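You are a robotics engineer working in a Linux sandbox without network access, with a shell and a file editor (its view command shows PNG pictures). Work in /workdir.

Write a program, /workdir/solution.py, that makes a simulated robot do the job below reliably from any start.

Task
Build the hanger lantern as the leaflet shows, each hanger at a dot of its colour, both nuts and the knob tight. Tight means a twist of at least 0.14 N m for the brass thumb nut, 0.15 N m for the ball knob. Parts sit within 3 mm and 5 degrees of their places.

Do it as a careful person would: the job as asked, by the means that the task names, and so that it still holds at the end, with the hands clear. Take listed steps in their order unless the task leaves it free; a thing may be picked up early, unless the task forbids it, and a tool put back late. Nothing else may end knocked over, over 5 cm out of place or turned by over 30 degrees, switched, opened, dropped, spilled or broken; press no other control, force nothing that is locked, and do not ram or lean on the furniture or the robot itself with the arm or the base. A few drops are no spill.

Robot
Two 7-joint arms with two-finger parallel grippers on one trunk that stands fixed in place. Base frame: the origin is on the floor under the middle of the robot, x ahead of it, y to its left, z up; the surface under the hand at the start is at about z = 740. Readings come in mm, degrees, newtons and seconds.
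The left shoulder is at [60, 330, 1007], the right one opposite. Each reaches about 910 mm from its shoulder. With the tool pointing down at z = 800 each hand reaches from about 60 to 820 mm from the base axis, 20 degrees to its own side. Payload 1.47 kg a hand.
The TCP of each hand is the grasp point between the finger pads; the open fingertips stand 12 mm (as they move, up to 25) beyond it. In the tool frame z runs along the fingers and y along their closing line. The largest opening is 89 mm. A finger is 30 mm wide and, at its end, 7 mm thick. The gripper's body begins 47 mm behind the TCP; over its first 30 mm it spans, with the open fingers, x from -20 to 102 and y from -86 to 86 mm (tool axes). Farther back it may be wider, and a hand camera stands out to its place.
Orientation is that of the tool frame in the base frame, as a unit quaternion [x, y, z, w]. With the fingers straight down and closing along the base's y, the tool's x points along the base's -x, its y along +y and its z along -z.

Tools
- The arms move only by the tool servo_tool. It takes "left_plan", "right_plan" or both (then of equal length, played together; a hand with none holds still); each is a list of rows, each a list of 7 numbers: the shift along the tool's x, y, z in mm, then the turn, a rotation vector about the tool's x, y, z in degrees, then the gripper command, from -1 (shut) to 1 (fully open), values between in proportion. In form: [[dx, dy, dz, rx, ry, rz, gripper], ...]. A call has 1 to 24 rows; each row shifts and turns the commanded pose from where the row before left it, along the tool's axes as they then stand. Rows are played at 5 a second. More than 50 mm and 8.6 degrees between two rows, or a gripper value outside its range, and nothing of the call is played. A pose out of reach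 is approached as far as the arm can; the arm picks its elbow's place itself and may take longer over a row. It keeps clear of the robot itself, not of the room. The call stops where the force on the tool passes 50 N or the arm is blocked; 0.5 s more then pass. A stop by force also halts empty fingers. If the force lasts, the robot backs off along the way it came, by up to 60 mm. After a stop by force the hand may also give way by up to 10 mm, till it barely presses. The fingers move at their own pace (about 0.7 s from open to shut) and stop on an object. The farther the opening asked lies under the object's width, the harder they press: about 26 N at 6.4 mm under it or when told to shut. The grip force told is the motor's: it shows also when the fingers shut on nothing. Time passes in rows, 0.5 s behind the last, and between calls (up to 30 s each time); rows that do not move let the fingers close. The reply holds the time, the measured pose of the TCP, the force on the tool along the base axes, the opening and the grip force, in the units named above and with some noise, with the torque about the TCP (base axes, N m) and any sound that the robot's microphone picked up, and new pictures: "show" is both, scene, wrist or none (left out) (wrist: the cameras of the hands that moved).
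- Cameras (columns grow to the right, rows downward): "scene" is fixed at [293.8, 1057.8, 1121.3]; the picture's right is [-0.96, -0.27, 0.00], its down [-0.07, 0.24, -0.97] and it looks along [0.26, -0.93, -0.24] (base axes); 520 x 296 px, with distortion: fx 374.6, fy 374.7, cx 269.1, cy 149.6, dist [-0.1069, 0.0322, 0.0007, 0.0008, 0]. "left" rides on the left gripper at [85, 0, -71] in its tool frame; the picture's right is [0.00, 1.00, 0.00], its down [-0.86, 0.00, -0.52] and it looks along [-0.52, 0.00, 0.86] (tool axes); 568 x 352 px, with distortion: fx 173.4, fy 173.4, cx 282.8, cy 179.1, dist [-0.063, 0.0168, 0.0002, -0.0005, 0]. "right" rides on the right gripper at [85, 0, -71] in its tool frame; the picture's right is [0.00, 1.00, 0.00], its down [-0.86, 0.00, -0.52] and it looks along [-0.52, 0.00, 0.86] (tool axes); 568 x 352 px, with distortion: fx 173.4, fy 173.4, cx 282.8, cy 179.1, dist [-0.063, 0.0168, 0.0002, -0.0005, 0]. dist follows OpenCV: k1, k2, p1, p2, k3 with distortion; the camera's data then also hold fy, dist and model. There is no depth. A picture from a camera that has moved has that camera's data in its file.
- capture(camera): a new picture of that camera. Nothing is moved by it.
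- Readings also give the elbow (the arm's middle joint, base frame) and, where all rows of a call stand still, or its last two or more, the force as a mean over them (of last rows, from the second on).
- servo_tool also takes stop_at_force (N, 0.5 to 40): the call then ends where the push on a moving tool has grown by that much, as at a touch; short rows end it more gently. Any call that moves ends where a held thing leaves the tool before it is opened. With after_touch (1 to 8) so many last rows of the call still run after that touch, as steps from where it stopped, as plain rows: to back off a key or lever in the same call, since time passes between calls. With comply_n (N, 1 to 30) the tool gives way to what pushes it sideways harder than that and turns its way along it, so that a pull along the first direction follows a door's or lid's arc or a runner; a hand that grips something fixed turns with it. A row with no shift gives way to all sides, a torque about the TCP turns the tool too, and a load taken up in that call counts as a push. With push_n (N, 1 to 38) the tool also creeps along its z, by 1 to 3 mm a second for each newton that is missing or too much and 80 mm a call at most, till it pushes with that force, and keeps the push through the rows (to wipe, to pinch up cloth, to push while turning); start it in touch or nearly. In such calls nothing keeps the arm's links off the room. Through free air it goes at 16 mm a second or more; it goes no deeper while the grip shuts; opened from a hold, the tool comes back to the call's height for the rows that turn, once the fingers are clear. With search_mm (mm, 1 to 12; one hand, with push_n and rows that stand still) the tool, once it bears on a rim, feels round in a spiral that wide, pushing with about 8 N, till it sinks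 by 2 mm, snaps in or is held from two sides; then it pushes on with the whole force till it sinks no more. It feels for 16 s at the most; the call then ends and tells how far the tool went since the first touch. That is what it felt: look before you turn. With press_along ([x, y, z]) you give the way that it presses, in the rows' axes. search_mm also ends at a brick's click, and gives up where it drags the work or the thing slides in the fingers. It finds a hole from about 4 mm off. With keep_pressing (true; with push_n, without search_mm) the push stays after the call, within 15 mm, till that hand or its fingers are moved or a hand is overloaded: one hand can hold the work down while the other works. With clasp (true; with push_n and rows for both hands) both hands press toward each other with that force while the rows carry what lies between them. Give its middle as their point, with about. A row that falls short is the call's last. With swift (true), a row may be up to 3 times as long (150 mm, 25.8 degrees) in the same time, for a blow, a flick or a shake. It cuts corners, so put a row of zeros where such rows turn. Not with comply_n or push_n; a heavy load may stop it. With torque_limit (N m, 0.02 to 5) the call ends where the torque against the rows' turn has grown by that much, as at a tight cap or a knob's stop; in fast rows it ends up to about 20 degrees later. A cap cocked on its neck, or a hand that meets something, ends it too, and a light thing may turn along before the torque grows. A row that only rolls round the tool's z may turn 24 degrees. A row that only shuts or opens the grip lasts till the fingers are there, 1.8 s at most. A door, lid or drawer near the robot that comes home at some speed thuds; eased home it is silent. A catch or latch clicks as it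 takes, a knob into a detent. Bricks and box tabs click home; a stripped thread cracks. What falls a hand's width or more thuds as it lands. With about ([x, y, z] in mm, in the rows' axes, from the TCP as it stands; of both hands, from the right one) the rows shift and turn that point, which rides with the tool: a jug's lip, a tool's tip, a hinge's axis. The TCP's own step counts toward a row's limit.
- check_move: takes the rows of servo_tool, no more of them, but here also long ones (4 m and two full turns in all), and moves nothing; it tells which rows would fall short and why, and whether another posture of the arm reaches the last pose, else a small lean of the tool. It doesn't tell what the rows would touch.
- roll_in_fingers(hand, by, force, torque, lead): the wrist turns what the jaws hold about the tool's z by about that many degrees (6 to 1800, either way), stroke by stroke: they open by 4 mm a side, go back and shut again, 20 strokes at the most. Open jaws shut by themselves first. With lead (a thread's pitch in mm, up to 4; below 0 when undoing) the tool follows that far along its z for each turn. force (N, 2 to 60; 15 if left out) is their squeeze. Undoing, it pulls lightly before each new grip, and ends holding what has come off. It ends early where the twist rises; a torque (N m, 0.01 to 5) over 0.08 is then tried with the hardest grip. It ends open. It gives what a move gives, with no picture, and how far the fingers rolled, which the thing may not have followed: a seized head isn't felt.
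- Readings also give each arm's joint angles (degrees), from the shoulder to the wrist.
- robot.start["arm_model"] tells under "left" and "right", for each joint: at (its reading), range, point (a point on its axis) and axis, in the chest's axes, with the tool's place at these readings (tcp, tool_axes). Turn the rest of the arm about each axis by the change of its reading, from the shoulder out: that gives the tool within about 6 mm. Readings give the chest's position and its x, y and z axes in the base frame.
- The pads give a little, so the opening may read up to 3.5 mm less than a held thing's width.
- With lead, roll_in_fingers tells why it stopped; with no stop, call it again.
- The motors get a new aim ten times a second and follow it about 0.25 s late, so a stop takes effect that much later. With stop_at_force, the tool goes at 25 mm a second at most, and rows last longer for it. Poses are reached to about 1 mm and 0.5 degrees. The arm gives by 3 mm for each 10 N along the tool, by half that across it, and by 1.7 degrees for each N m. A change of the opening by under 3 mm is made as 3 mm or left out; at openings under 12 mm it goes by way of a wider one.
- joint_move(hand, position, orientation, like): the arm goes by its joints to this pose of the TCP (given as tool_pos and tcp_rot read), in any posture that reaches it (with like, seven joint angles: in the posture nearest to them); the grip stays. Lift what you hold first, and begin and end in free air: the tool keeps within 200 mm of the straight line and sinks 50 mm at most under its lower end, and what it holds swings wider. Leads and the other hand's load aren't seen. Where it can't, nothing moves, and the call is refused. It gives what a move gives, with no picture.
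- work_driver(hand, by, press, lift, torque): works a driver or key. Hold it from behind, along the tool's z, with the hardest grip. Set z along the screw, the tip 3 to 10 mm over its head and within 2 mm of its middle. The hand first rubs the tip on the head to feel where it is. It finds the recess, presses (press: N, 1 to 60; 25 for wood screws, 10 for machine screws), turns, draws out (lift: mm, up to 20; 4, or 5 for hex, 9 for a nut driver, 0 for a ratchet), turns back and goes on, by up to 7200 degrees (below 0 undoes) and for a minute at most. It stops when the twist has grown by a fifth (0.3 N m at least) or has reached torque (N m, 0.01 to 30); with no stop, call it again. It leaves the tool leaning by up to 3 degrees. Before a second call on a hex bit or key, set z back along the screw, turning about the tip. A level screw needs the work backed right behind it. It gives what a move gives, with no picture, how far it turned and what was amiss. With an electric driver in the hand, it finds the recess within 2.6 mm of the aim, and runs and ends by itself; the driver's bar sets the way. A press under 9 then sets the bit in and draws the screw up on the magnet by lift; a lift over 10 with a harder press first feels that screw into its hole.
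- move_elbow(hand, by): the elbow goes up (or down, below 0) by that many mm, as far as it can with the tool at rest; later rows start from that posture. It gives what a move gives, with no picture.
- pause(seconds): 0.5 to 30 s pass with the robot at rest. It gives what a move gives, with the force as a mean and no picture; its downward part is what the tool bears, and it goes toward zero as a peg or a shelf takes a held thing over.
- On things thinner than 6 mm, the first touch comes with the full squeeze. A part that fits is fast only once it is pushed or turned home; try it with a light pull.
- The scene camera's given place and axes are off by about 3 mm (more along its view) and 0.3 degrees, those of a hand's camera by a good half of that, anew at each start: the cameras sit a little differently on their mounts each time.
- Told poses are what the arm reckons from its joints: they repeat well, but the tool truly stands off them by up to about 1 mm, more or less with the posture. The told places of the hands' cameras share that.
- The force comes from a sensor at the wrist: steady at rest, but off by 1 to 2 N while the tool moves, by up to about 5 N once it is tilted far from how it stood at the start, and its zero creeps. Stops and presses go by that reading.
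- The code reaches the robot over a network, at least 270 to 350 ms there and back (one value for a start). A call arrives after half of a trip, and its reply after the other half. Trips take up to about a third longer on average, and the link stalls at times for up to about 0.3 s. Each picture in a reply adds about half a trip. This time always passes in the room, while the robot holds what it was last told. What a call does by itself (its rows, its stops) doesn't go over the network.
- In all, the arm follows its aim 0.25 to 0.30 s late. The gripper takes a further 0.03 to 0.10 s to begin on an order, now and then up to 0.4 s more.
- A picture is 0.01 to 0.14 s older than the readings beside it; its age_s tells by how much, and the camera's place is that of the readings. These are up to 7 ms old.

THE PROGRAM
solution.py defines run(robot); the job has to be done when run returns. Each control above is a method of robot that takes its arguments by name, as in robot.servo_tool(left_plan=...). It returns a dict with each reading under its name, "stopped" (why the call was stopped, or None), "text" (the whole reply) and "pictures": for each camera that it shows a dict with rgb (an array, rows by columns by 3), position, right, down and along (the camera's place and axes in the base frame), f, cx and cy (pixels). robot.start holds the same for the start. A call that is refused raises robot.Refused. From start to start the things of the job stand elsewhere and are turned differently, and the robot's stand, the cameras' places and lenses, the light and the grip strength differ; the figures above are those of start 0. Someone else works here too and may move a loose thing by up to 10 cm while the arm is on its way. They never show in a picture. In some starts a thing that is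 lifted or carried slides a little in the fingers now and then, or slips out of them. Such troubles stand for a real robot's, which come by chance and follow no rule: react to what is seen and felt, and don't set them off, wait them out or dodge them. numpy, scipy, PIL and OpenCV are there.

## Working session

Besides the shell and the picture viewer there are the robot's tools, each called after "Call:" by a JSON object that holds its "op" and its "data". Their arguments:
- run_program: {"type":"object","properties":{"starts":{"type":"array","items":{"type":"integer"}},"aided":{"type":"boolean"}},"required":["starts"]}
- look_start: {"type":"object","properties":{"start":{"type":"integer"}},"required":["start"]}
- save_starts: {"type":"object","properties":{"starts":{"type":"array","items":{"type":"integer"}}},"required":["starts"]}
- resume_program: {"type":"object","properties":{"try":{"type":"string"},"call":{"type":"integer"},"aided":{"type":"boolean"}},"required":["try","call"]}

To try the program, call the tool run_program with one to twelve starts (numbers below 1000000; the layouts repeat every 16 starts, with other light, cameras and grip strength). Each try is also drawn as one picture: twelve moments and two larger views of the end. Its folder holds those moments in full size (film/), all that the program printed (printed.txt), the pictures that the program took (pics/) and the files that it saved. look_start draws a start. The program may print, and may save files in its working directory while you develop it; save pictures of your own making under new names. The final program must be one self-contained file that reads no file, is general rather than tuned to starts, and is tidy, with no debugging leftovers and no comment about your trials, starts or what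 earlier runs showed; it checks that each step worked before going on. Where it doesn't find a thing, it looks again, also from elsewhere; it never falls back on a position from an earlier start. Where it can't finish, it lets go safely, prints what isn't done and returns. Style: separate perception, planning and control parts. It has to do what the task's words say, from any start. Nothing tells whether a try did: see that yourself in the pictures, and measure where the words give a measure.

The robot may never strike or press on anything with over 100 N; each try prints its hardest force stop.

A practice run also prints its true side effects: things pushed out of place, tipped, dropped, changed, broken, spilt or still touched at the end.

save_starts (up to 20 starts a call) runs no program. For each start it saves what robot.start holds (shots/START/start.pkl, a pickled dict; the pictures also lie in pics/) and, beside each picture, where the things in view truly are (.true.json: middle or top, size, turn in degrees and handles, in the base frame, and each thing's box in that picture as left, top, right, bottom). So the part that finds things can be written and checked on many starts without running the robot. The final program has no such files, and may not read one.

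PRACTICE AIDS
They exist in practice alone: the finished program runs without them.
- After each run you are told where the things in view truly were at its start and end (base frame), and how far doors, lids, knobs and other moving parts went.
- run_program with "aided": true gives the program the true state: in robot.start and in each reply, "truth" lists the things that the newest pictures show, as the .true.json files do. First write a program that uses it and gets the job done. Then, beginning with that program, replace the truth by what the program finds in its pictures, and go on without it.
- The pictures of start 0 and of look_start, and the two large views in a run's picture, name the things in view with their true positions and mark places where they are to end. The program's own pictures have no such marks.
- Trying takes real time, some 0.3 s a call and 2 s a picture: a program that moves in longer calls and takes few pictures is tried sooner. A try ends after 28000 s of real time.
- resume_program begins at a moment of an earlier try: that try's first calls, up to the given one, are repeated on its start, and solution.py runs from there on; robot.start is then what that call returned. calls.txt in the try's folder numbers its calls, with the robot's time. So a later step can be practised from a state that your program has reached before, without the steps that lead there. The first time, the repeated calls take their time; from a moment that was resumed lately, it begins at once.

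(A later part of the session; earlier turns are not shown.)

```bash
cd /workdir && ls && wc -l src/*.py
```

```text
__pycache__
b.sh
data.py
dev.py
exp
kin0.py
lens.pkl
lib0.py
m1.py
m2.py
m3.py
m4.py
m5.py
mot0.py
pics
runs
sheet.py
shots
solution.py
src
start0
t1.py
t2.py
v
  106 src/10_geometry.py
  108 src/20_solids.py
   80 src/25_parts.py
  182 src/30_vision.py
   62 src/40_kin.py
  538 total
```

```bash
cd /workdir && cat src/10_geometry.py src/20_solids.py src/25_parts.py
```

```text
"""Builds the hanger lantern: candle, sleeve, beads, disc, nuts, hangers, lid and knob.

Lengths are in mm, angles in degrees, forces in N, all in the robot's base frame unless said otherwise.
"""
import copy
from dataclasses import dataclass, field, replace

import cv2
import numpy as np
from scipy.ndimage import gaussian_filter1d, maximum_filter
from scipy.optimize import least_squares
from scipy.spatial.transform import Rotation


class Trouble(Exception):
    """A step did not go as it should."""


class Slipped(Trouble):
    """The held part has left the fingers."""


# ======================================================================================================
# Geometry
# ======================================================================================================

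X, Y, Z = np.eye(3)


def rot(axis, degrees):
    return Rotation.from_rotvec(np.asarray(axis, float) * np.radians(degrees)).as_matrix()


def rotvec(matrix):
    return Rotation.from_matrix(matrix).as_rotvec(degrees=True)


def heading(azimuth):
    return np.array([np.cos(np.radians(azimuth)), np.sin(np.radians(azimuth)), 0.0])


def azimuth_of(vector):
    return float(np.degrees(np.arctan2(vector[1], vector[0])))


def wrap(angle, period=360.0):
    return (angle + period / 2) % period - period / 2


def unit(vectors):
    return vectors / (np.linalg.norm(vectors, axis=-1, keepdims=True) + 1e-12)


def flat(vector):
    return np.asarray(vector, float) * [1, 1, 0]


def pointing(axis):
    """The least turn that takes z to the axis."""
    return rot(unit(np.cross(Z, axis) + 1e-9 * X), np.degrees(np.arccos(np.clip(axis[2], -1, 1))))


def lean(azimuth, tilt):
    """Tool axes with the fingers down, tilted toward the azimuth, and the camera on that side."""
    return rot(Z, azimuth) @ rot(Y, -tilt) @ np.diag([1.0, -1.0, -1.0])


@dataclass(frozen=True, eq=False)
class Pose:
    p: np.ndarray
    R: np.ndarray = field(default_factory=lambda: np.eye(3))

    def __matmul__(self, other):
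        if isinstance(other, Pose):
            return Pose(self.p + self.R @ other.p, self.R @ other.R)
        return np.asarray(other, float) @ self.R.T + self.p

    def __add__(self, shift):
        return Pose(self.p + shift, self.R)

    def __sub__(self, shift):
        return Pose(self.p - shift, self.R)

    @property
    def inv(self):
        return Pose(-self.R.T @ self.p, self.R.T)

    @property
    def yaw(self):
        return azimuth_of(self.R[:, 0])

    @property
    def tilt(self):
        return float(np.degrees(np.arccos(np.clip(self.R[2, 2], -1, 1))))

    def turned(self, matrix, about):
        return Pose(about + matrix @ (self.p - about), matrix @ self.R)

    def toward(self, other, share):
        turn = rotvec(self.R.T @ other.R)
        return Pose(self.p + share * (other.p - self.p), self.R @ rot(turn, share))


def upright(position, yaw=0.0):
    return Pose(np.asarray(position, float), rot(Z, yaw))



@dataclass(frozen=True, eq=False)
class Solid:
    """A box, or a cylinder along z, given by its middle and half its size."""

    pose: Pose
    half: np.ndarray
    round: bool = False

    def at(self, pose):
        return replace(self, pose=pose @ self.pose)

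    def distance(self, points):
        local = np.abs(self.pose.inv @ points)
        if self.round:
            local[..., 0], local[..., 1] = np.hypot(local[..., 0], local[..., 1]), -1e3
        over = local - self.half
        return np.linalg.norm(np.maximum(over, 0), axis=-1) + np.minimum(over.max(-1), 0)

    def hides(self, eye, points, grown):
        """Whether the solid, grown by so much, stands between the eye and each of the points."""
        origin, half = self.pose.inv @ eye, self.half + grown
        ray = (points - eye) @ self.pose.R + 1e-9
        low, high = np.sort([(-half - origin) / ray, (half - origin) / ray], axis=0)
        enter, leave = np.maximum(low.max(-1), 0), np.minimum(high.min(-1), 1)
        if self.round:
            square = (ray[..., :2] ** 2).sum(-1)
            nearest = -(ray[..., :2] @ origin[:2]) / square
            chord = np.sqrt(np.maximum(nearest ** 2 - (origin[:2] @ origin[:2] - half[0] ** 2) / square, 0))
            enter, leave = np.maximum(enter, nearest - chord), np.minimum(leave, nearest + chord)
        return enter < leave

    def skin(self, step):
        """Points on the surface, no farther apart than the step."""
        grid = np.stack(np.meshgrid(*[np.linspace(-1, 1, int(np.ceil(2 * h / step)) + 1) for h in self.half]), -1)
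        grid = grid[np.abs(grid).max(-1) == 1]
        if self.round:
            grid[:, :2] = unit(grid[:, :2]) * np.abs(grid[:, :2]).max(-1, keepdims=True)
        return self.pose @ (grid * self.half)


def box(xs, ys, zs):
    low, high = np.sort([xs, ys, zs], axis=1).T
    return Solid(Pose((low + high) / 2), (high - low) / 2)


def drum(radius, low, high, at=(0, 0)):
    return Solid(upright([*at, (low + high) / 2]), np.array([radius, radius, (high - low) / 2]), True)


def ring(radius, z, at=(0, 0), step=4.0):
    """Edge marks round a level circle. A mark is a point and the edge's direction there."""
    angles = np.linspace(0, 2 * np.pi, int(np.clip(2 * np.pi * radius / step, 10, 64)), endpoint=False)
    out = np.stack([np.cos(angles), np.sin(angles), 0 * angles], -1)
    return np.stack([radius * out + [*at, z], np.cross(Z, out)], 1)


def lines(*corners, step=4.0):
    """Edge marks along straight lines from corner to corner."""
    marks = []
    for a, b in zip(np.array(corners[:-1], float), np.array(corners[1:], float)):
        count = int(np.clip(np.linalg.norm(b - a) / step, 1, 10))
        marks += [(a + (b - a) * (i + 1) / (count + 1), unit(b - a)) for i in range(count)]
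    return np.array(marks)


def carried(marks, pose):
    return np.stack([pose @ marks[:, 0], marks[:, 1] @ pose.R.T], 1)


@dataclass(frozen=True, eq=False)
class Shape:
    """What a thing looks like and the room it takes, in its own frame.

    Sharp edges are listed. The flanks of posts and the rims of balls follow from where the eye is.
    """

    edges: tuple = ()
    posts: tuple = ()
    balls: tuple = ()
    bulk: tuple = ()

    @property
    def solids(self):
        return [*self.posts, *self.bulk]

    def outline(self, eye):
        """The edge marks that the thing itself doesn't hide from the eye."""
        marks = list(self.edges)
        for post in self.posts:
            away = flat(eye - post.pose.p)
            share = post.half[0] / (np.linalg.norm(away) + 1e-9)
            for side in (-1, 1) if share < 0.7 else ():
                flank = post.pose.p + post.half[0] * heading(azimuth_of(away) + side * np.degrees(np.arccos(share)))
                marks.append(lines(flank - post.half[2] * Z, flank + post.half[2] * Z))
        for radius, z, (low, high) in self.balls:
            toward = unit(eye - z * Z)
            share = radius / np.linalg.norm(eye - z * Z)
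            facing = Pose(z * Z + share * radius * toward, pointing(toward))
            rim = carried(ring(radius * np.sqrt(1 - share ** 2), 0, step=2.5), facing)
            marks.append(rim[(rim[:, 0, 2] > low) & (rim[:, 0, 2] < high)])
        marks = np.concatenate(marks)
        return marks[~hidden(eye, marks[:, 0], self.solids, -0.4)]


def hidden(eye, points, solids, grown):
    return np.any([np.zeros(points.shape[:-1], bool)] + [solid.hides(eye, points, grown) for solid in solids], 0)


# ======================================================================================================
# The kit and the gripper. A part's origin is the middle of its underside.
# ======================================================================================================

STATIONS = 22.5 + 45 * np.arange(8)
POST_PLACES = (-46.0, 46.0)
BASE_TOP, POST_TOP, ROD_TIP = 28.0, 206.0, 242.0
DISC_SEAT, DISC_TOP, HUB_TOP, STUD_TIP = 222.0, 8.0, 33.0, 66.0
HANGER_RADIUS, HANGER_SEAT, HANGER_LENGTH = 67.5, 4.0, 250.0
DOT_RADIUS = 82.0


def round_about(marks):
    return np.concatenate([carried(marks, upright(0 * Z, angle)) for angle in STATIONS])


def hanger_shape():
    def mirrored(points):
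        return points + [(x, HANGER_LENGTH - z) for x, z in points[::-1]]

    def on_faces(points):
        return [lines(*[(x, y, z) for x, z in points], step=8) for y in (-5, 5)]

    def strut(a, b, width):
        a, b = np.insert(a, 1, 0.0), np.insert(b, 1, 0.0)
        return Solid(Pose((a + b) / 2, pointing(unit(b - a))), np.array([width / 2, 5, np.linalg.norm(b - a) / 2]))

    edges = on_faces(mirrored([(7.5, 2), (7.5, 23), (61, 96), (84, 119)])) + on_faces(mirrored([(-1, 32), (52, 122)]))
    bulk = [box((52, 78), (-5, 5), (113, 137)), box((78, 84), (-5, 5), (119, 131))]
    for end, inward in ((0, 1), (HANGER_LENGTH, -1)):
        edges += on_faces([(-7.5, end + 2 * inward), (-7.5, end + 30 * inward)])
        edges.append(lines(*[(x, y, end) for x, y in ((-5.5, -3), (5.5, -3), (5.5, 3), (-5.5, 3), (-5.5, -3))]))
        bulk += [box((-7.5, 7.5), (-5, 5), (end + inward, end + 30 * inward)),
                 strut((3.0, end + 27.5 * inward), (62.0, end + 116 * inward), 12)]
    return Shape(tuple(edges), (drum(3, 30, 220, at=(-4, 0)),), bulk=tuple(bulk))


BASE = Shape(
    (ring(88.5, BASE_TOP), ring(30.5, BASE_TOP), round_about(ring(4.8, BASE_TOP, at=(DOT_RADIUS, 0))),
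     round_about(lines(*[(x, y, BASE_TOP) for x, y in ((76, -5.3), (59.5, -5.3), (59.5, 5.3), (76, 5.3))])),
     *[ring(5.9, POST_TOP, at=(0, y)) for y in POST_PLACES], *[ring(2, ROD_TIP, at=(0, y)) for y in POST_PLACES]),
    (*[drum(5.9, BASE_TOP, POST_TOP, at=(0, y)) for y in POST_PLACES],
     *[drum(3, POST_TOP, ROD_TIP - 2, at=(0, y)) for y in POST_PLACES]),
    bulk=(drum(88.5, 0, BASE_TOP),))
CANDLE = Shape((ring(22.3, 88), ring(18.5, 88), ring(22.3, 0)), (drum(22.3, 0, 88),), bulk=(drum(4, 88, 100),))
SLEEVE = Shape((ring(29, 135), ring(26.5, 135), ring(29, 0)), (drum(29, 0, 135),))
BEAD = Shape((ring(3.45, 16), ring(3.45, 0)), balls=((10.5, 8, (0.5, 15.5)),), bulk=(drum(7, 0, 16), drum(10, 5, 11)))
NUT = Shape((ring(9.9, 12), ring(3.1, 12), ring(9.9, 0)), (drum(9.9, 0, 12),))
DISC = Shape(
    (round_about(lines(*[(x, y, DISC_TOP) for x, y in (
        (70.2, -29.1), (73.2, -7.5), (69, -5.3), (59.5, -5.3), (59.5, 5.3), (69, 5.3), (73.2, 7.5), (70.2, 29.1))],
        step=6)),
     ring(11.5, HUB_TOP), ring(11.5, DISC_TOP), ring(2.5, STUD_TIP)),
    (drum(11.5, DISC_TOP, HUB_TOP), drum(3, HUB_TOP, STUD_TIP)), bulk=(drum(75, 0, DISC_TOP),))
DISC_HOLES = Shape(tuple(ring(3.5, DISC_TOP, at=(0, y)) for y in POST_PLACES), bulk=DISC.posts)
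HANGER = hanger_shape()
LID = Shape((ring(79, 16), ring(83.5, 0), ring(15.3, 34), ring(15.3, 16), ring(3.2, 34)), (drum(15.3, 16, 34),),
            bulk=(drum(79, 2, 16), drum(83.5, 0, 2)))
KNOB = Shape(balls=((12.5, 18.5, (9, 31)),), bulk=(drum(9, 0, 28), drum(12, 14, 23)))


def fingertip(gap):
    """How far the fingertips stand beyond the TCP."""
    return np.sqrt(55 ** 2 - (gap / 2 - 9) ** 2) - 30.0


def gripper(gap):
    """The gripper in the tool frame: fingers first, the camera's housing last."""
    tip, inner = fingertip(gap), gap / 2
    solids = []
    for side in (-1, 1):
        solids += [box((-15, 15), side * (inner + np.array([0, 7])), (tip - 13, tip)),
                   box((-15, 15), side * (inner + np.array([0, 12])), (tip - 42, tip - 13)),
                   box((-12, 12), side * (inner + np.array([5, 24])), (tip - 60, tip - 38)),
                   box((-12, 12), (side * 10, side * (52 + 0.38 * gap)), (-70, tip - 55))]
    return solids + [box((-20, 38), (-52, 52), (-150, -47)), box((-55, -20), (-17, 17), (-117, -80)),
                     box((-38, 38), (-38, 38), (-170, -90)), box((38, 90), (-13, 13), (-130, -85)),
                     box((72, 102), (-13, 13), (-95, -62))]
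```

```bash
cd /workdir && cat src/30_vision.py src/40_kin.py
```

```text
# ======================================================================================================
# Perception
# ======================================================================================================

@dataclass(frozen=True, eq=False)
class Lens:
    """How a camera truly sits against its told place, and its true focal length over the told one."""

    seat: Pose = upright(0 * Z)
    zoom: float = 1.0


def camera_pose(picture):
    left, _, right = np.linalg.svd(np.array([picture[axis] for axis in ("right", "down", "along")], float).T)
    return Pose(np.array(picture["position"], float), left @ right)


def sample(image, pixels):
    pixels = pixels.astype(np.float32)
    return cv2.remap(image, pixels[..., 0], pixels[..., 1], cv2.INTER_LINEAR)


class View:
    """A hand camera's picture, with the tool's pose and the fingers' opening at that moment."""

    def __init__(self, picture, lens, mount, gap):
        self.picture, self.lens, self.gap = picture, lens, gap
        self.told = camera_pose(picture)
        self.tool = self.told @ mount.inv
        self.rgb = np.asarray(picture["rgb"], np.float32)[..., :3]
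        self.light = 255 * (self.rgb / 255) ** 2.2
        self.grain = self._grain()
        self.free = self._free()

    @property
    def pose(self):
        return self.told @ self.lens.seat

    def through(self, lens):
        view = copy.copy(self)
        view.lens = lens
        return view

    def project(self, points):
        local = self.pose.inv @ points
        x, y = np.moveaxis(np.clip(local[..., :2] / np.maximum(local[..., 2:], 1e-3), -3, 3), -1, 0)
        k1, k2, p1, p2, k3 = self.picture["dist"]
        r2 = x * x + y * y
        gain = 1 + r2 * (k1 + r2 * (k2 + r2 * k3))
        u = x * gain + 2 * p1 * x * y + p2 * (r2 + 2 * x * x)
        v = y * gain + 2 * p2 * x * y + p1 * (r2 + 2 * y * y)
        return np.stack([self.lens.zoom * self.picture["f"] * u + self.picture["cx"],
                         self.lens.zoom * self.picture["fy"] * v + self.picture["cy"]], -1)

    def _grain(self):
        """The direction of the edge at each pixel, as a doubled angle, with a length of 1 where it is clear."""
        level = cv2.GaussianBlur(200 * np.log(self.rgb + 40), (0, 0), 0.6)
        du, dv = (cv2.Scharr(level, cv2.CV_32F, *order, scale=1 / 32) for order in ((1, 0), (0, 1)))
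        uu, vv, uv = (du * du).sum(-1), (dv * dv).sum(-1), (du * dv).sum(-1)
        return np.dstack([uu - vv, 2 * uv]) / (uu + vv + 7.0 ** 2)[..., None]

    def _free(self):
        """1 where the picture shows more than the gripper and its own border."""
        free = np.zeros(self.rgb.shape[:2], np.float32)
        free[4:-4, 4:-4] = 1
        for solid in gripper(self.gap)[:9]:
            points = self.tool @ solid.skin(20)
            points = points[(self.pose.inv @ points)[:, 2] > 15]
            cv2.fillConvexPoly(free, cv2.convexHull(self.project(points).round().astype(np.int32)), 0)
        return free

    def unhidden(self, marks, others):
        solids = [solid.at(self.tool) for solid in gripper(self.gap)[:9]]
        inside = np.abs(self.project(marks[:, 0]) / self.rgb.shape[1::-1] - 0.5).max(-1) < 0.485
        return inside & ~hidden(self.pose.p, marks[:, 0], solids, 1.2) & ~hidden(self.pose.p, marks[:, 0], others, 0.3)

    def across(self, points, directions):
        """Where edge marks fall in the picture, and the unit vectors across them."""
        pixels = self.project(points)
        return pixels, unit(self.project(points + 0.1 * directions) - pixels)[..., ::-1] * [1, -1]

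    def agreement(self, pixels, normals, grain):
        doubled = np.stack([normals[..., 0] ** 2 - normals[..., 1] ** 2, 2 * normals.prod(-1)], -1)
        return (sample(grain, pixels) * doubled).sum(-1)

    def snap(self, marks, reach):
        """The picture's edge nearest to each mark: its pixel, the direction across it, and how clear it is."""
        pixels, normals = self.across(marks[:, 0], marks[:, 1])
        steps = np.arange(-reach - 2, reach + 2.1, 0.25)
        line = pixels[:, None] + steps[:, None] * normals[:, None]
        profile = np.mean([sample(self.light, line + shift * normals[:, None, ::-1] * [1, -1])
                           for shift in (-0.7, 0, 0.7)], 0)
        slope = 4 * np.linalg.norm(gaussian_filter1d(profile, 2.4, axis=1, order=1), axis=-1)
        slope /= 2.2 * (profile.mean((1, 2))[:, None] / 255 + 0.01) ** 0.545
        peaks = np.sqrt(slope) * np.exp(-0.5 * (steps / reach) ** 2) * (np.abs(steps) <= reach)
        peaks *= (slope >= np.roll(slope, 1, 1)) & (slope >= np.roll(slope, -1, 1))
        rows, best = np.arange(len(marks)), np.clip(peaks.argmax(1), 1, len(steps) - 2)
        before, top, after = (slope[rows, best + i] for i in (-1, 0, 1))
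        offsets = steps[best] + 0.25 * np.clip((before - after) / (2 * (before - 2 * top + after) - 1e-9), -1, 1)
        found = pixels + offsets[:, None] * normals
        aligned = self.agreement(found[None], normals[None], self.grain)[0] > 0.1
        return found, normals, (peaks[rows, best] > 0) * aligned * np.clip((top - 2.5) / 8, 0, 1)

    def colours(self, points):
        pixels = self.project(points)[None]
        return sample(self.rgb, pixels)[0][sample(self.free, pixels)[0] > 0.99]


def visible(view, shape, pose, others=()):
    """The shape's edge marks, in its own frame, that the view can show."""
    marks = shape.outline(pose.inv @ view.pose.p)
    return marks if others is None else marks[view.unhidden(carried(marks, pose), others)]


def nudged(pose, change):
    """The pose shifted by the first three numbers and turned about its origin by the next three."""
    return Pose(pose.p + change[:3], rot(change[3:6], 1) @ pose.R)


def adjust(scene, doubt, reaches):
    """The numbers, each near zero within its doubt, that lay scene(numbers) best on the pictures' edges.

    A scene is a list of (view, shape, pose, solids in the way); None for the last leaves out the gripper too.
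    """
    doubt = np.asarray(doubt, float)
    scaled = np.zeros(len(doubt))
    for reach in reaches:
        matches = []
        for view, shape, pose, others in scene(scaled * doubt):
            marks = visible(view, shape, pose, others)
            matches.append((marks[:, 0], *view.snap(carried(marks, pose), reach)) if len(marks) else None)

        def misfit(trial):
            off = np.concatenate([np.zeros(0)] + [
                ((view.project(pose @ match[0]) - match[1]) * match[2]).sum(-1) * np.sqrt(match[3])
                for (view, _, pose, _), match in zip(scene(trial * doubt), matches) if match])
            soft = 0.2 * reach
            return np.r_[np.sign(off) * soft * np.sqrt(np.log1p((off / soft) ** 2)) / 0.4, trial]

        scaled = least_squares(misfit, scaled, max_nfev=12).x
    return scaled * doubt


def fit(views, shape, guess, doubt, others=(), reaches=(4, 3, 2, 1.5)):
    """The pose near the guess at which the shape lies on the pictures' edges."""
    return nudged(guess, adjust(lambda change: [(view, shape, nudged(guess, change), others) for view in views],
                                doubt, reaches))


def support(views, shape, pose, others=()):
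    """How much of the shape's outline the pictures show at this pose, from about 0 to 1."""
    total, count = 0.0, 5
    for view in views:
        marks = carried(visible(view, shape, pose, others), pose)
        if len(marks):
            total += view.agreement(*view.across(marks[None, :, 0], marks[None, :, 1]), view.grain).sum()
            count += len(marks)
    return total / count


def scan(views, shape, pose, span, step, blur=1.0):
    """The places round the pose, on its level and best first, where the pictures show the shape's outline."""
    tile = int(60 / step)
    count = tile * np.ceil(2 * np.broadcast_to(span, 2) / (tile * step)).astype(int)
    shifts = step * np.stack(np.meshgrid(*[np.arange(n) - (n - 1) / 2 for n in count], [0], indexing="ij"), -1)[:, :, 0]
    total, weight = np.zeros((2, *count))
    for view in views:
        grain = cv2.GaussianBlur(view.grain, (0, 0), blur) * view.free[..., None]
        for i, j in np.ndindex(*count // tile):
            part = np.s_[i * tile:(i + 1) * tile, j * tile:(j + 1) * tile]
            middle = shifts[part].mean((0, 1))
            marks = carried(visible(view, shape, pose + middle, None), pose)
            marks = marks[np.unique(np.linspace(0, len(marks) - 1, 70).astype(int))]
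            normals = view.across(marks[:, 0] + middle, marks[:, 1])[1]
            pixels = view.project(marks[:, 0] + shifts[part].reshape(-1, 1, 3))
            total[part] += view.agreement(pixels, normals, grain).mean(-1).reshape(tile, tile)
            weight[part] += sample(view.free, pixels).mean(-1).reshape(tile, tile)
    score = total / (weight + 0.4)
    peaks = np.argwhere((score == maximum_filter(score, int(16 / step))) & (score > 0.05))
    return sorted([(score[i, j], pose + shifts[i, j]) for i, j in peaks], key=lambda peak: -peak[0])

class Kinematics:
    """One arm's joints. All methods take any number of leading axes."""

    STRAIGHT = 23.0
    SEEDS = np.array([[0, 10, 0, 100, *wrist] for wrist in
                      ((0, 60, 0), (-90, 60, 110), (90, 60, -110), (0, -50, 0), (60, -70, -40), (-60, -70, 40))], float)

    def __init__(self, start, side):
        model = start["arm_model"][side]
        chest = Pose(np.array(start["chest position"], float), np.array(start["chest axes"], float).T)
        self.zero = np.array(model["at"], float)
        self.limits = np.array(model["range"], float)
        self.points = chest @ model["point"]
        self.axes = unit(np.array(model["axis"]) @ chest.R.T)
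        self.tool = chest @ Pose(np.array(model["tcp"], float), np.array(model["tool_axes"], float).T)
        self.cross = np.cross(np.eye(3), self.axes[:, None])
        self.shoulder = self.points[0]

    def forward(self, q):
        """Tool position and axes, and a point on each joint's axis with its direction."""
        angles = np.radians(q - self.zero)[..., None, None]
        turns = np.eye(3) + np.sin(angles) * self.cross + (1 - np.cos(angles)) * (self.cross @ self.cross)
        turn, shift = np.broadcast_to(np.eye(3), q.shape[:-1] + (3, 3)), np.zeros(3)
        points, axes = [], []
        for joint in range(7):
            points.append(turn @ self.points[joint] + shift)
            axes.append(turn @ self.axes[joint])
            turn = turn @ turns[..., joint, :, :]
            shift = points[-1] - turn @ self.points[joint]
        return turn @ self.tool.p + shift, turn @ self.tool.R, np.stack(points, -2), np.stack(axes, -2)

    def pose(self, q):
        return Pose(*self.forward(np.asarray(q, float))[:2])

    def inverse(self, position, axes, seed, rounds=30):
        """Joint angles near the seed, with its upper-arm roll, and whether they reach the pose."""
        q = np.array(seed, float)
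        for _ in range(rounds):
            at, facing, points, joints = self.forward(q)
            twist = rotvec((axes @ facing.swapaxes(-1, -2)).reshape(-1, 3, 3)).reshape(at.shape)
            error = np.concatenate([position - at, 200 * np.radians(twist)], -1)
            jacobian = np.concatenate([np.cross(joints, at[..., None, :] - points), 200 * joints], -1)
            jacobian[..., 2, :] = 0
            normal = jacobian.swapaxes(-1, -2) @ jacobian + 9 * np.eye(6)
            step = np.degrees(jacobian @ np.linalg.solve(normal, error[..., None]))[..., 0]
            q += step * np.minimum(1, 25 / (np.abs(step).max(-1, keepdims=True) + 1e-9))
            q[..., 3] = np.maximum(q[..., 3], self.STRAIGHT + 1)
        q[..., [4, 6]] = wrap(q[..., [4, 6]])
        return q, np.linalg.norm(error, axis=-1) < 0.5

    def postures(self, position, axes):
        """Elbow-up joint angles for each of the wrist's ways of reaching the poses."""
        seeds = np.broadcast_to(self.SEEDS, position.shape[:-1] + self.SEEDS.shape).copy()
        wrist = position - 247 * axes[..., 2] - self.shoulder
        seeds[..., 0] = self.axes[0, 2] * np.degrees(np.arctan2(wrist[..., 1], wrist[..., 0]))[..., None]
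        return self.inverse(position[..., None, :], axes[..., None, :, :], seeds)

    def room(self, q):
        """How far the joints are from their ends, a stretched elbow and a straight wrist."""
        ends = np.minimum(q - self.limits[:, 0], self.limits[:, 1] - q).min(-1)
        return np.minimum.reduce([ends, q[..., 3] - self.STRAIGHT, np.abs(q[..., 5]) + 5])
```

```bash
cd /workdir && cat dev.py data.py t2.py exp/ctl.py
```

```text
import glob,json,sys,time
for f in sorted(glob.glob('/workdir/src/*.py')): exec(compile(open(f).read(),f,'exec'))
from data import *
np.set_printoptions(precision=2,suppress=True,linewidth=200)
a=np.radians(31.16)
MOUNT=Pose(np.array([85.05,0,-70.3]),np.array([[0,1,0],[-np.cos(a),0,-np.sin(a)],[-np.sin(a),0,np.cos(a)]]).T)
def V(*a): return np.array(a,float)
def pic(f):
    f=f.replace('.png','');d=json.load(open(f+'.json'));d['rgb']=cv2.imread(f+'.png')[:,:,::-1].copy();return d
def view(f,gap,lens=Lens()): return View(pic(f),lens,MOUNT,gap)
def draw(items,out='v/a.png',size=480,cols=3,pad=10):
    "items: (view,[(shape,pose,others)])"
    ims=[]
    for v,things in items:
        uv=np.concatenate([v.project(p@visible(v,s,p,o)[:,0]) for s,p,o in things])
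        if not len(uv): continue
        lo=np.maximum(uv.min(0)-pad,0).astype(int);hi=np.minimum(uv.max(0)+pad,v.rgb.shape[1::-1]).astype(int)
        k=size/max(hi-lo);im=cv2.resize(v.rgb[lo[1]:hi[1],lo[0]:hi[0],::-1].astype(np.uint8),None,fx=k,fy=k,interpolation=cv2.INTER_CUBIC)
        for p in np.clip(uv,-999,999): cv2.circle(im,tuple(((p-lo+.5)*k).astype(int)),1,(255,0,255),-1)
        ims.append(cv2.copyMakeBorder(im,0,size+2-im.shape[0],0,size+2-im.shape[1],0))
    cols=min(cols,len(ims))
    while len(ims)%cols:ims.append(ims[0]*0)
    cv2.imwrite(out,np.vstack([np.hstack(ims[i:i+cols]) for i in range(0,len(ims),cols)]))
import glob,json
STARTS=(1,2,4,5,6,7,8,10,11,13,14,15)
def truth(s):
    T={}
    for f in glob.glob(f'/workdir/shots/{s}/pics/*.true.json'):
        for t in json.load(open(f))['things']: T[(t['name'],tuple(t['centre']))]=t
    return list(T.values())
def lefts(s): return sorted(glob.glob(f'/workdir/runs/012_start{s}/pics/*_left.png'))
def rights(s): return sorted(glob.glob(f'/workdir/runs/012_start{s}/pics/*_right.png'))
def base(s):
    h=[t['centre'] for t in truth(s) if 'hanger' in t['name']]
    return min(c[0] for c in h)+114,max(c[1] for c in h)+224
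from dev import *
# told mount consistency
for f,p in (('124',(414.9,-228.4,1043.5)),('125',(414.4,-228.8,1008.7)),('128',(414.6,-228.5,1045.1)),('130',(560.1,-133.5,1044.1)),('131',(602.1,-100.6,1044.6)),('133',(585.9,-61.2,1041.3))):
    print(view(f'runs/013_start0/pics/{f}_right',16).tool.p-p,end=' ')
print()
D=dict(xf=15,tip=0,o1=7,stepz=13,o2=12,xf2=15,padtip=1,inner=0,xb=15, R=88.5,rec=30.5,dot=4.8,dr=82,s0=59.5,sw=5.3,post=5.9,py=46,ptop=206,rod=3,tipz=242,tipr=2,ztop=28)
SIG={k:1. for k in D};SIG['py']=.001;SIG['xf']=.001;SIG['xf2']=.001
def fingers(gap,d):
    t,h=fingertip(gap)+d['tip'],gap/2;e=[]
    for s in(-1,1):
        e+=[lines((d['xf'],s*(h+2),t),(d['xf'],s*(h+6.5),t),step=1.2),lines((d['xf'],s*(h+d['o1']),t-1),(d['xf'],s*(h+d['o1']),t-12),step=2),
            lines((d['xf2'],s*(h+8),t-d['stepz']),(d['xf2'],s*(h+11.5),t-d['stepz']),step=1.2),lines((d['xf2'],s*(h+d['o2']),t-14),(d['xf2'],s*(h+d['o2']),t-30),step=2)]
        if gap>20: e+=[lines((13,s*(h+d['inner']),t-d['padtip']),(-13,s*(h+d['inner']),t-d['padtip']),step=3),lines((-d['xb'],s*(h+d['inner']),t-3),(-d['xb'],s*(h+d['inner']),t-33),step=3)]
    return Shape(tuple(e))
def baseS(d):
    T=d['ztop'];P=(-d['py'],d['py'])
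    return Shape((ring(d['R'],T),ring(d['rec'],T),round_about(ring(d['dot'],T,at=(d['dr'],0))),round_about(lines(*[(x,y,T) for x,y in((75,-d['sw']),(d['s0'],-d['sw']),(d['s0'],d['sw']),(75,d['sw']))])),*[ring(d['post'],d['ptop'],at=(0,y)) for y in P],*[ring(d['tipr'],d['tipz'],at=(0,y)) for y in P]),
      (*[drum(d['post'],T,d['ptop'],at=(0,y)) for y in P],*[drum(d['rod'],d['ptop'],d['tipz']-4,at=(0,y)) for y in P]),bulk=(drum(88,0,T),))
cams=[]
for s in STARTS:
    for fs,gaps in((lefts(s),(88.7,45.3,0,0,0,0)),(rights(s),(88.7,0,0,0,28))):
        vs=[view(f,g) for f,g in zip(fs,gaps)];n=len(vs)
        cams.append(dict(s=s,vs=vs,B=upright(V(*base(s),749)+[.3,.3,0]),x=np.zeros(13+7*n),doubt=np.r_[[1.7]*3,[.2]*3,.01,1,1,.5,1e-3,1e-3,.3,np.tile([.6,.6,.6,.06,.06,.06,.3],n)]))
def scene(c,x,d):
    x=x*c['doubt'];lens=Lens(nudged(upright(0*Z),x[:6]),1+x[6]);B=nudged(c['B'],x[7:13]);S=baseS(d);out=[]
    for i,v in enumerate(c['vs']):
        e=x[13+7*i:20+7*i];w=v.through(lens)
        out+=[(w,S,B.turned(rot(e[3:6],1),v.tool.p)+e[:3],()),(w,fingers(v.gap+(e[6] if 1<v.gap<80 else 0),d),v.tool,None)]
    return out
def pts(sc,keep):
    return [p@s.outline(p.inv@v.pose.p)[k,0] for (v,s,p,o),k in zip(sc,keep)]
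import pickle
for it,reach in enumerate((5,4,3,2,1.5,1.5)):
    K=list(D);H=np.diag([1/SIG[k]**2 for k in K]);b=np.zeros(len(K));back=[]
    for c in cams:
        sc=scene(c,c['x'],D);keep=[];M=[];local=[]
        for v,s,p,o in sc:
            m=s.outline(p.inv@v.pose.p);k=v.unhidden(carried(m,p),o) if o is not None else np.ones(len(m),bool);keep.append(k);local.append(m[k,0])
            M.append(v.snap(carried(m[k],p),reach) if k.any() else (np.zeros((0,2)),np.zeros((0,2)),np.zeros(0)))
        def res(x,d):
            sc=scene(c,x,d);return np.concatenate([((v.project(P)-m[0])*m[1]).sum(1) for (v,*_),P,m in zip(sc,pts(sc,keep),M)])
        r=res(c['x'],D);w=np.concatenate([m[2] for m in M])/(1+(r/(.2*reach))**2)/.4**2
        def col(x,d):
            try: return (res(x,d)-r)/1e-5
            except Exception: return 0*r
        A=np.array([col(c['x']+1e-5*e,D) for e in np.eye(len(c['x']))]).T
        G=np.array([col(c['x'],{**D,k:D[k]+1e-5}) for k in K]).T
        A[np.abs(A)>500]=0;G[np.abs(G)>500]=0
        N=np.linalg.inv(A.T@(A*w[:,None])+np.eye(A.shape[1]));AG=A.T@(G*w[:,None]);ar=A.T@(w*r)+c['x']
        H+=G.T@(G*w[:,None])-AG.T@N@AG;b+=G.T@(w*r)-AG.T@N@ar;back.append((N,AG,ar));c['r']=np.median(np.abs(r[w>1]));c['sd']=np.sqrt(np.diag(N))*c['doubt']
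    dd=-np.linalg.solve(H,b)*(it>0)
    for c,(N,AG,ar) in zip(cams,back): c['x']=c['x']-N@(ar+AG@dd)
    D={k:D[k]+e for k,e in zip(K,dd)}
print({k:(round(float(v),2),round(float(s),2)) for (k,v),s in zip(D.items(),np.sqrt(np.diag(np.linalg.inv(H))))})
for c in cams: print(c['s'],(c['x']*c['doubt'])[:13]*np.r_[[1]*6,100,[1]*6],round(c['r'],2),'view err',np.abs((c['x']*c['doubt'])[13:].reshape(-1,7)).max(0))
print(c['sd'][:13]);print(np.mean([(c['x']*c['doubt'])[:13] for c in cams],0))
pickle.dump({(c['s'],i%2):(c['x']*c['doubt'])[:7] for i,c in enumerate(cams)},open('lens.pkl','wb'))
sc=scene(cams[0],cams[0]['x'],D)
draw([(v,[(s,p,o)]) for v,s,p,o in (sc[1],sc[3],sc[11])],size=620)

import pickle
np.set_printoptions(precision=1,suppress=True,linewidth=200)
def tipz(gap): return 12+np.sqrt(55**2-(gap/2-9)**2)-42.04
class H:
    def __init__(s,robot,side,start=None,gap=None):
        s.robot,s.side=robot,side
        s.kin=Kinematics(robot.start if 'arm_model' in robot.start else pickle.load(open('/workdir/shots/0/start.pkl','rb')),side)
        s.take(robot.start);s.aim=s.pose;s.g=1. if gap is None else gap/44.5-1
    def take(s,r):
        s.r=r;k=s.side+'_'
        s.pose=Pose(np.array(r[k+'tool_pos']),Rotation.from_quat(r[k+'tcp_rot']).as_matrix())
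        s.F=np.array(r[k+'force']);s.T=np.array(r[k+'torque']);s.gap=r[k+'finger_gap'];s.q=np.array(r[k+'joint angles'])
        return r
    def log(s,tag):
        ex=[l for l in s.r['text'].split('\n') if not l.startswith(('t:','left_','right_','chest','left joints','right joints'))]
        print(s.side[0],tag,'p',s.pose.p,'err',s.pose.p-s.aim.p,rotvec(s.pose.R@s.aim.R.T),'F',s.F,'T',s.T.tolist(),'gap',s.gap,'q',s.q.round().astype(int).tolist(),'t',s.r['t'],*[e[:200] for e in ex])
    def rows(s,poses):
        out=[];a=s.aim
        for b in poses:
            d=a.inv@b;out.append([float(v) for v in [*d.p,*rotvec(d.R),s.g]]);a=b
        return out
    def play(s,poses,tag='go',**kw):
        while poses:
            now,poses=poses[:24],poses[24:]
            k=dict(kw)
            if poses:k.pop('show',None)
            a=s.aim
            r=s.take(s.robot.servo_tool(**{s.side+'_plan':s.rows(now)},**k));s.aim=now[-1]
            if 'out of reach' in r['text']: s.log(tag);raise Trouble('reach')
            if r['stopped'] or 'push_n' in k or 'comply_n' in k:
                d=now[-1].p-a.p
                if 'line' in r['text'] and np.linalg.norm(rotvec(a.R.T@now[-1].R))<.01: s.aim=Pose(a.p+unit(d)*(unit(d)@(s.pose.p-a.p)),a.R)
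                else: s.aim=s.pose
                if r['stopped']:break
        s.log(tag);return r
    def go(s,to,step=30,turn=8,settle=0,**kw):
        if not isinstance(to,Pose): to=s.aim+np.array(to,float)
        n=int(max(1,np.ceil(np.linalg.norm(to.p-s.aim.p)/step),np.ceil(np.linalg.norm(rotvec(s.aim.R.T@to.R))/turn)))
        return s.play([s.aim.toward(to,(i+1)/n) for i in range(n)]+[to]*settle,**kw)
    def touch(s,d,f=2,step=2,**kw): return s.go(d,step=step,stop_at_force=f,tag='touch',**kw)
    def grip(s,gap,n=1,**kw):
        s.g=gap/44.5-1;return s.play([s.aim]*n,tag='grip',**kw)
    def still(s,n=2,**kw): return s.play([s.aim]*n,tag='still',**kw)
    def jm(s,to,q=None):
        if q is None:
            qs,ok=s.kin.postures(to.p,to.R);room=s.kin.room(qs)
            sc=np.where(ok,np.minimum(room,25)-.02*np.abs(qs-s.q).sum(1),-999);q=qs[sc.argmax()]
            if not ok.any(): raise Trouble('ik')
        s.take(s.robot.joint_move(hand=s.side,position=to.p.tolist(),orientation=Rotation.from_matrix(to.R).as_quat().tolist(),like=q.tolist()))
        s.aim=to;s.log('jm')
    def look(s): return s.robot.capture(camera=s.side)
def tell(r,*names):
    for t in r.get('truth',[]):
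        if any(n in t['name'] for n in names): print('    truth',t['name'],t['centre'],t['yaw'],t['tilt'],t['foot_top_z'])
def V(*a): return np.array(a,float)
def P(p,az,tilt): return Pose(np.array(p,float),lean(az,tilt))
```

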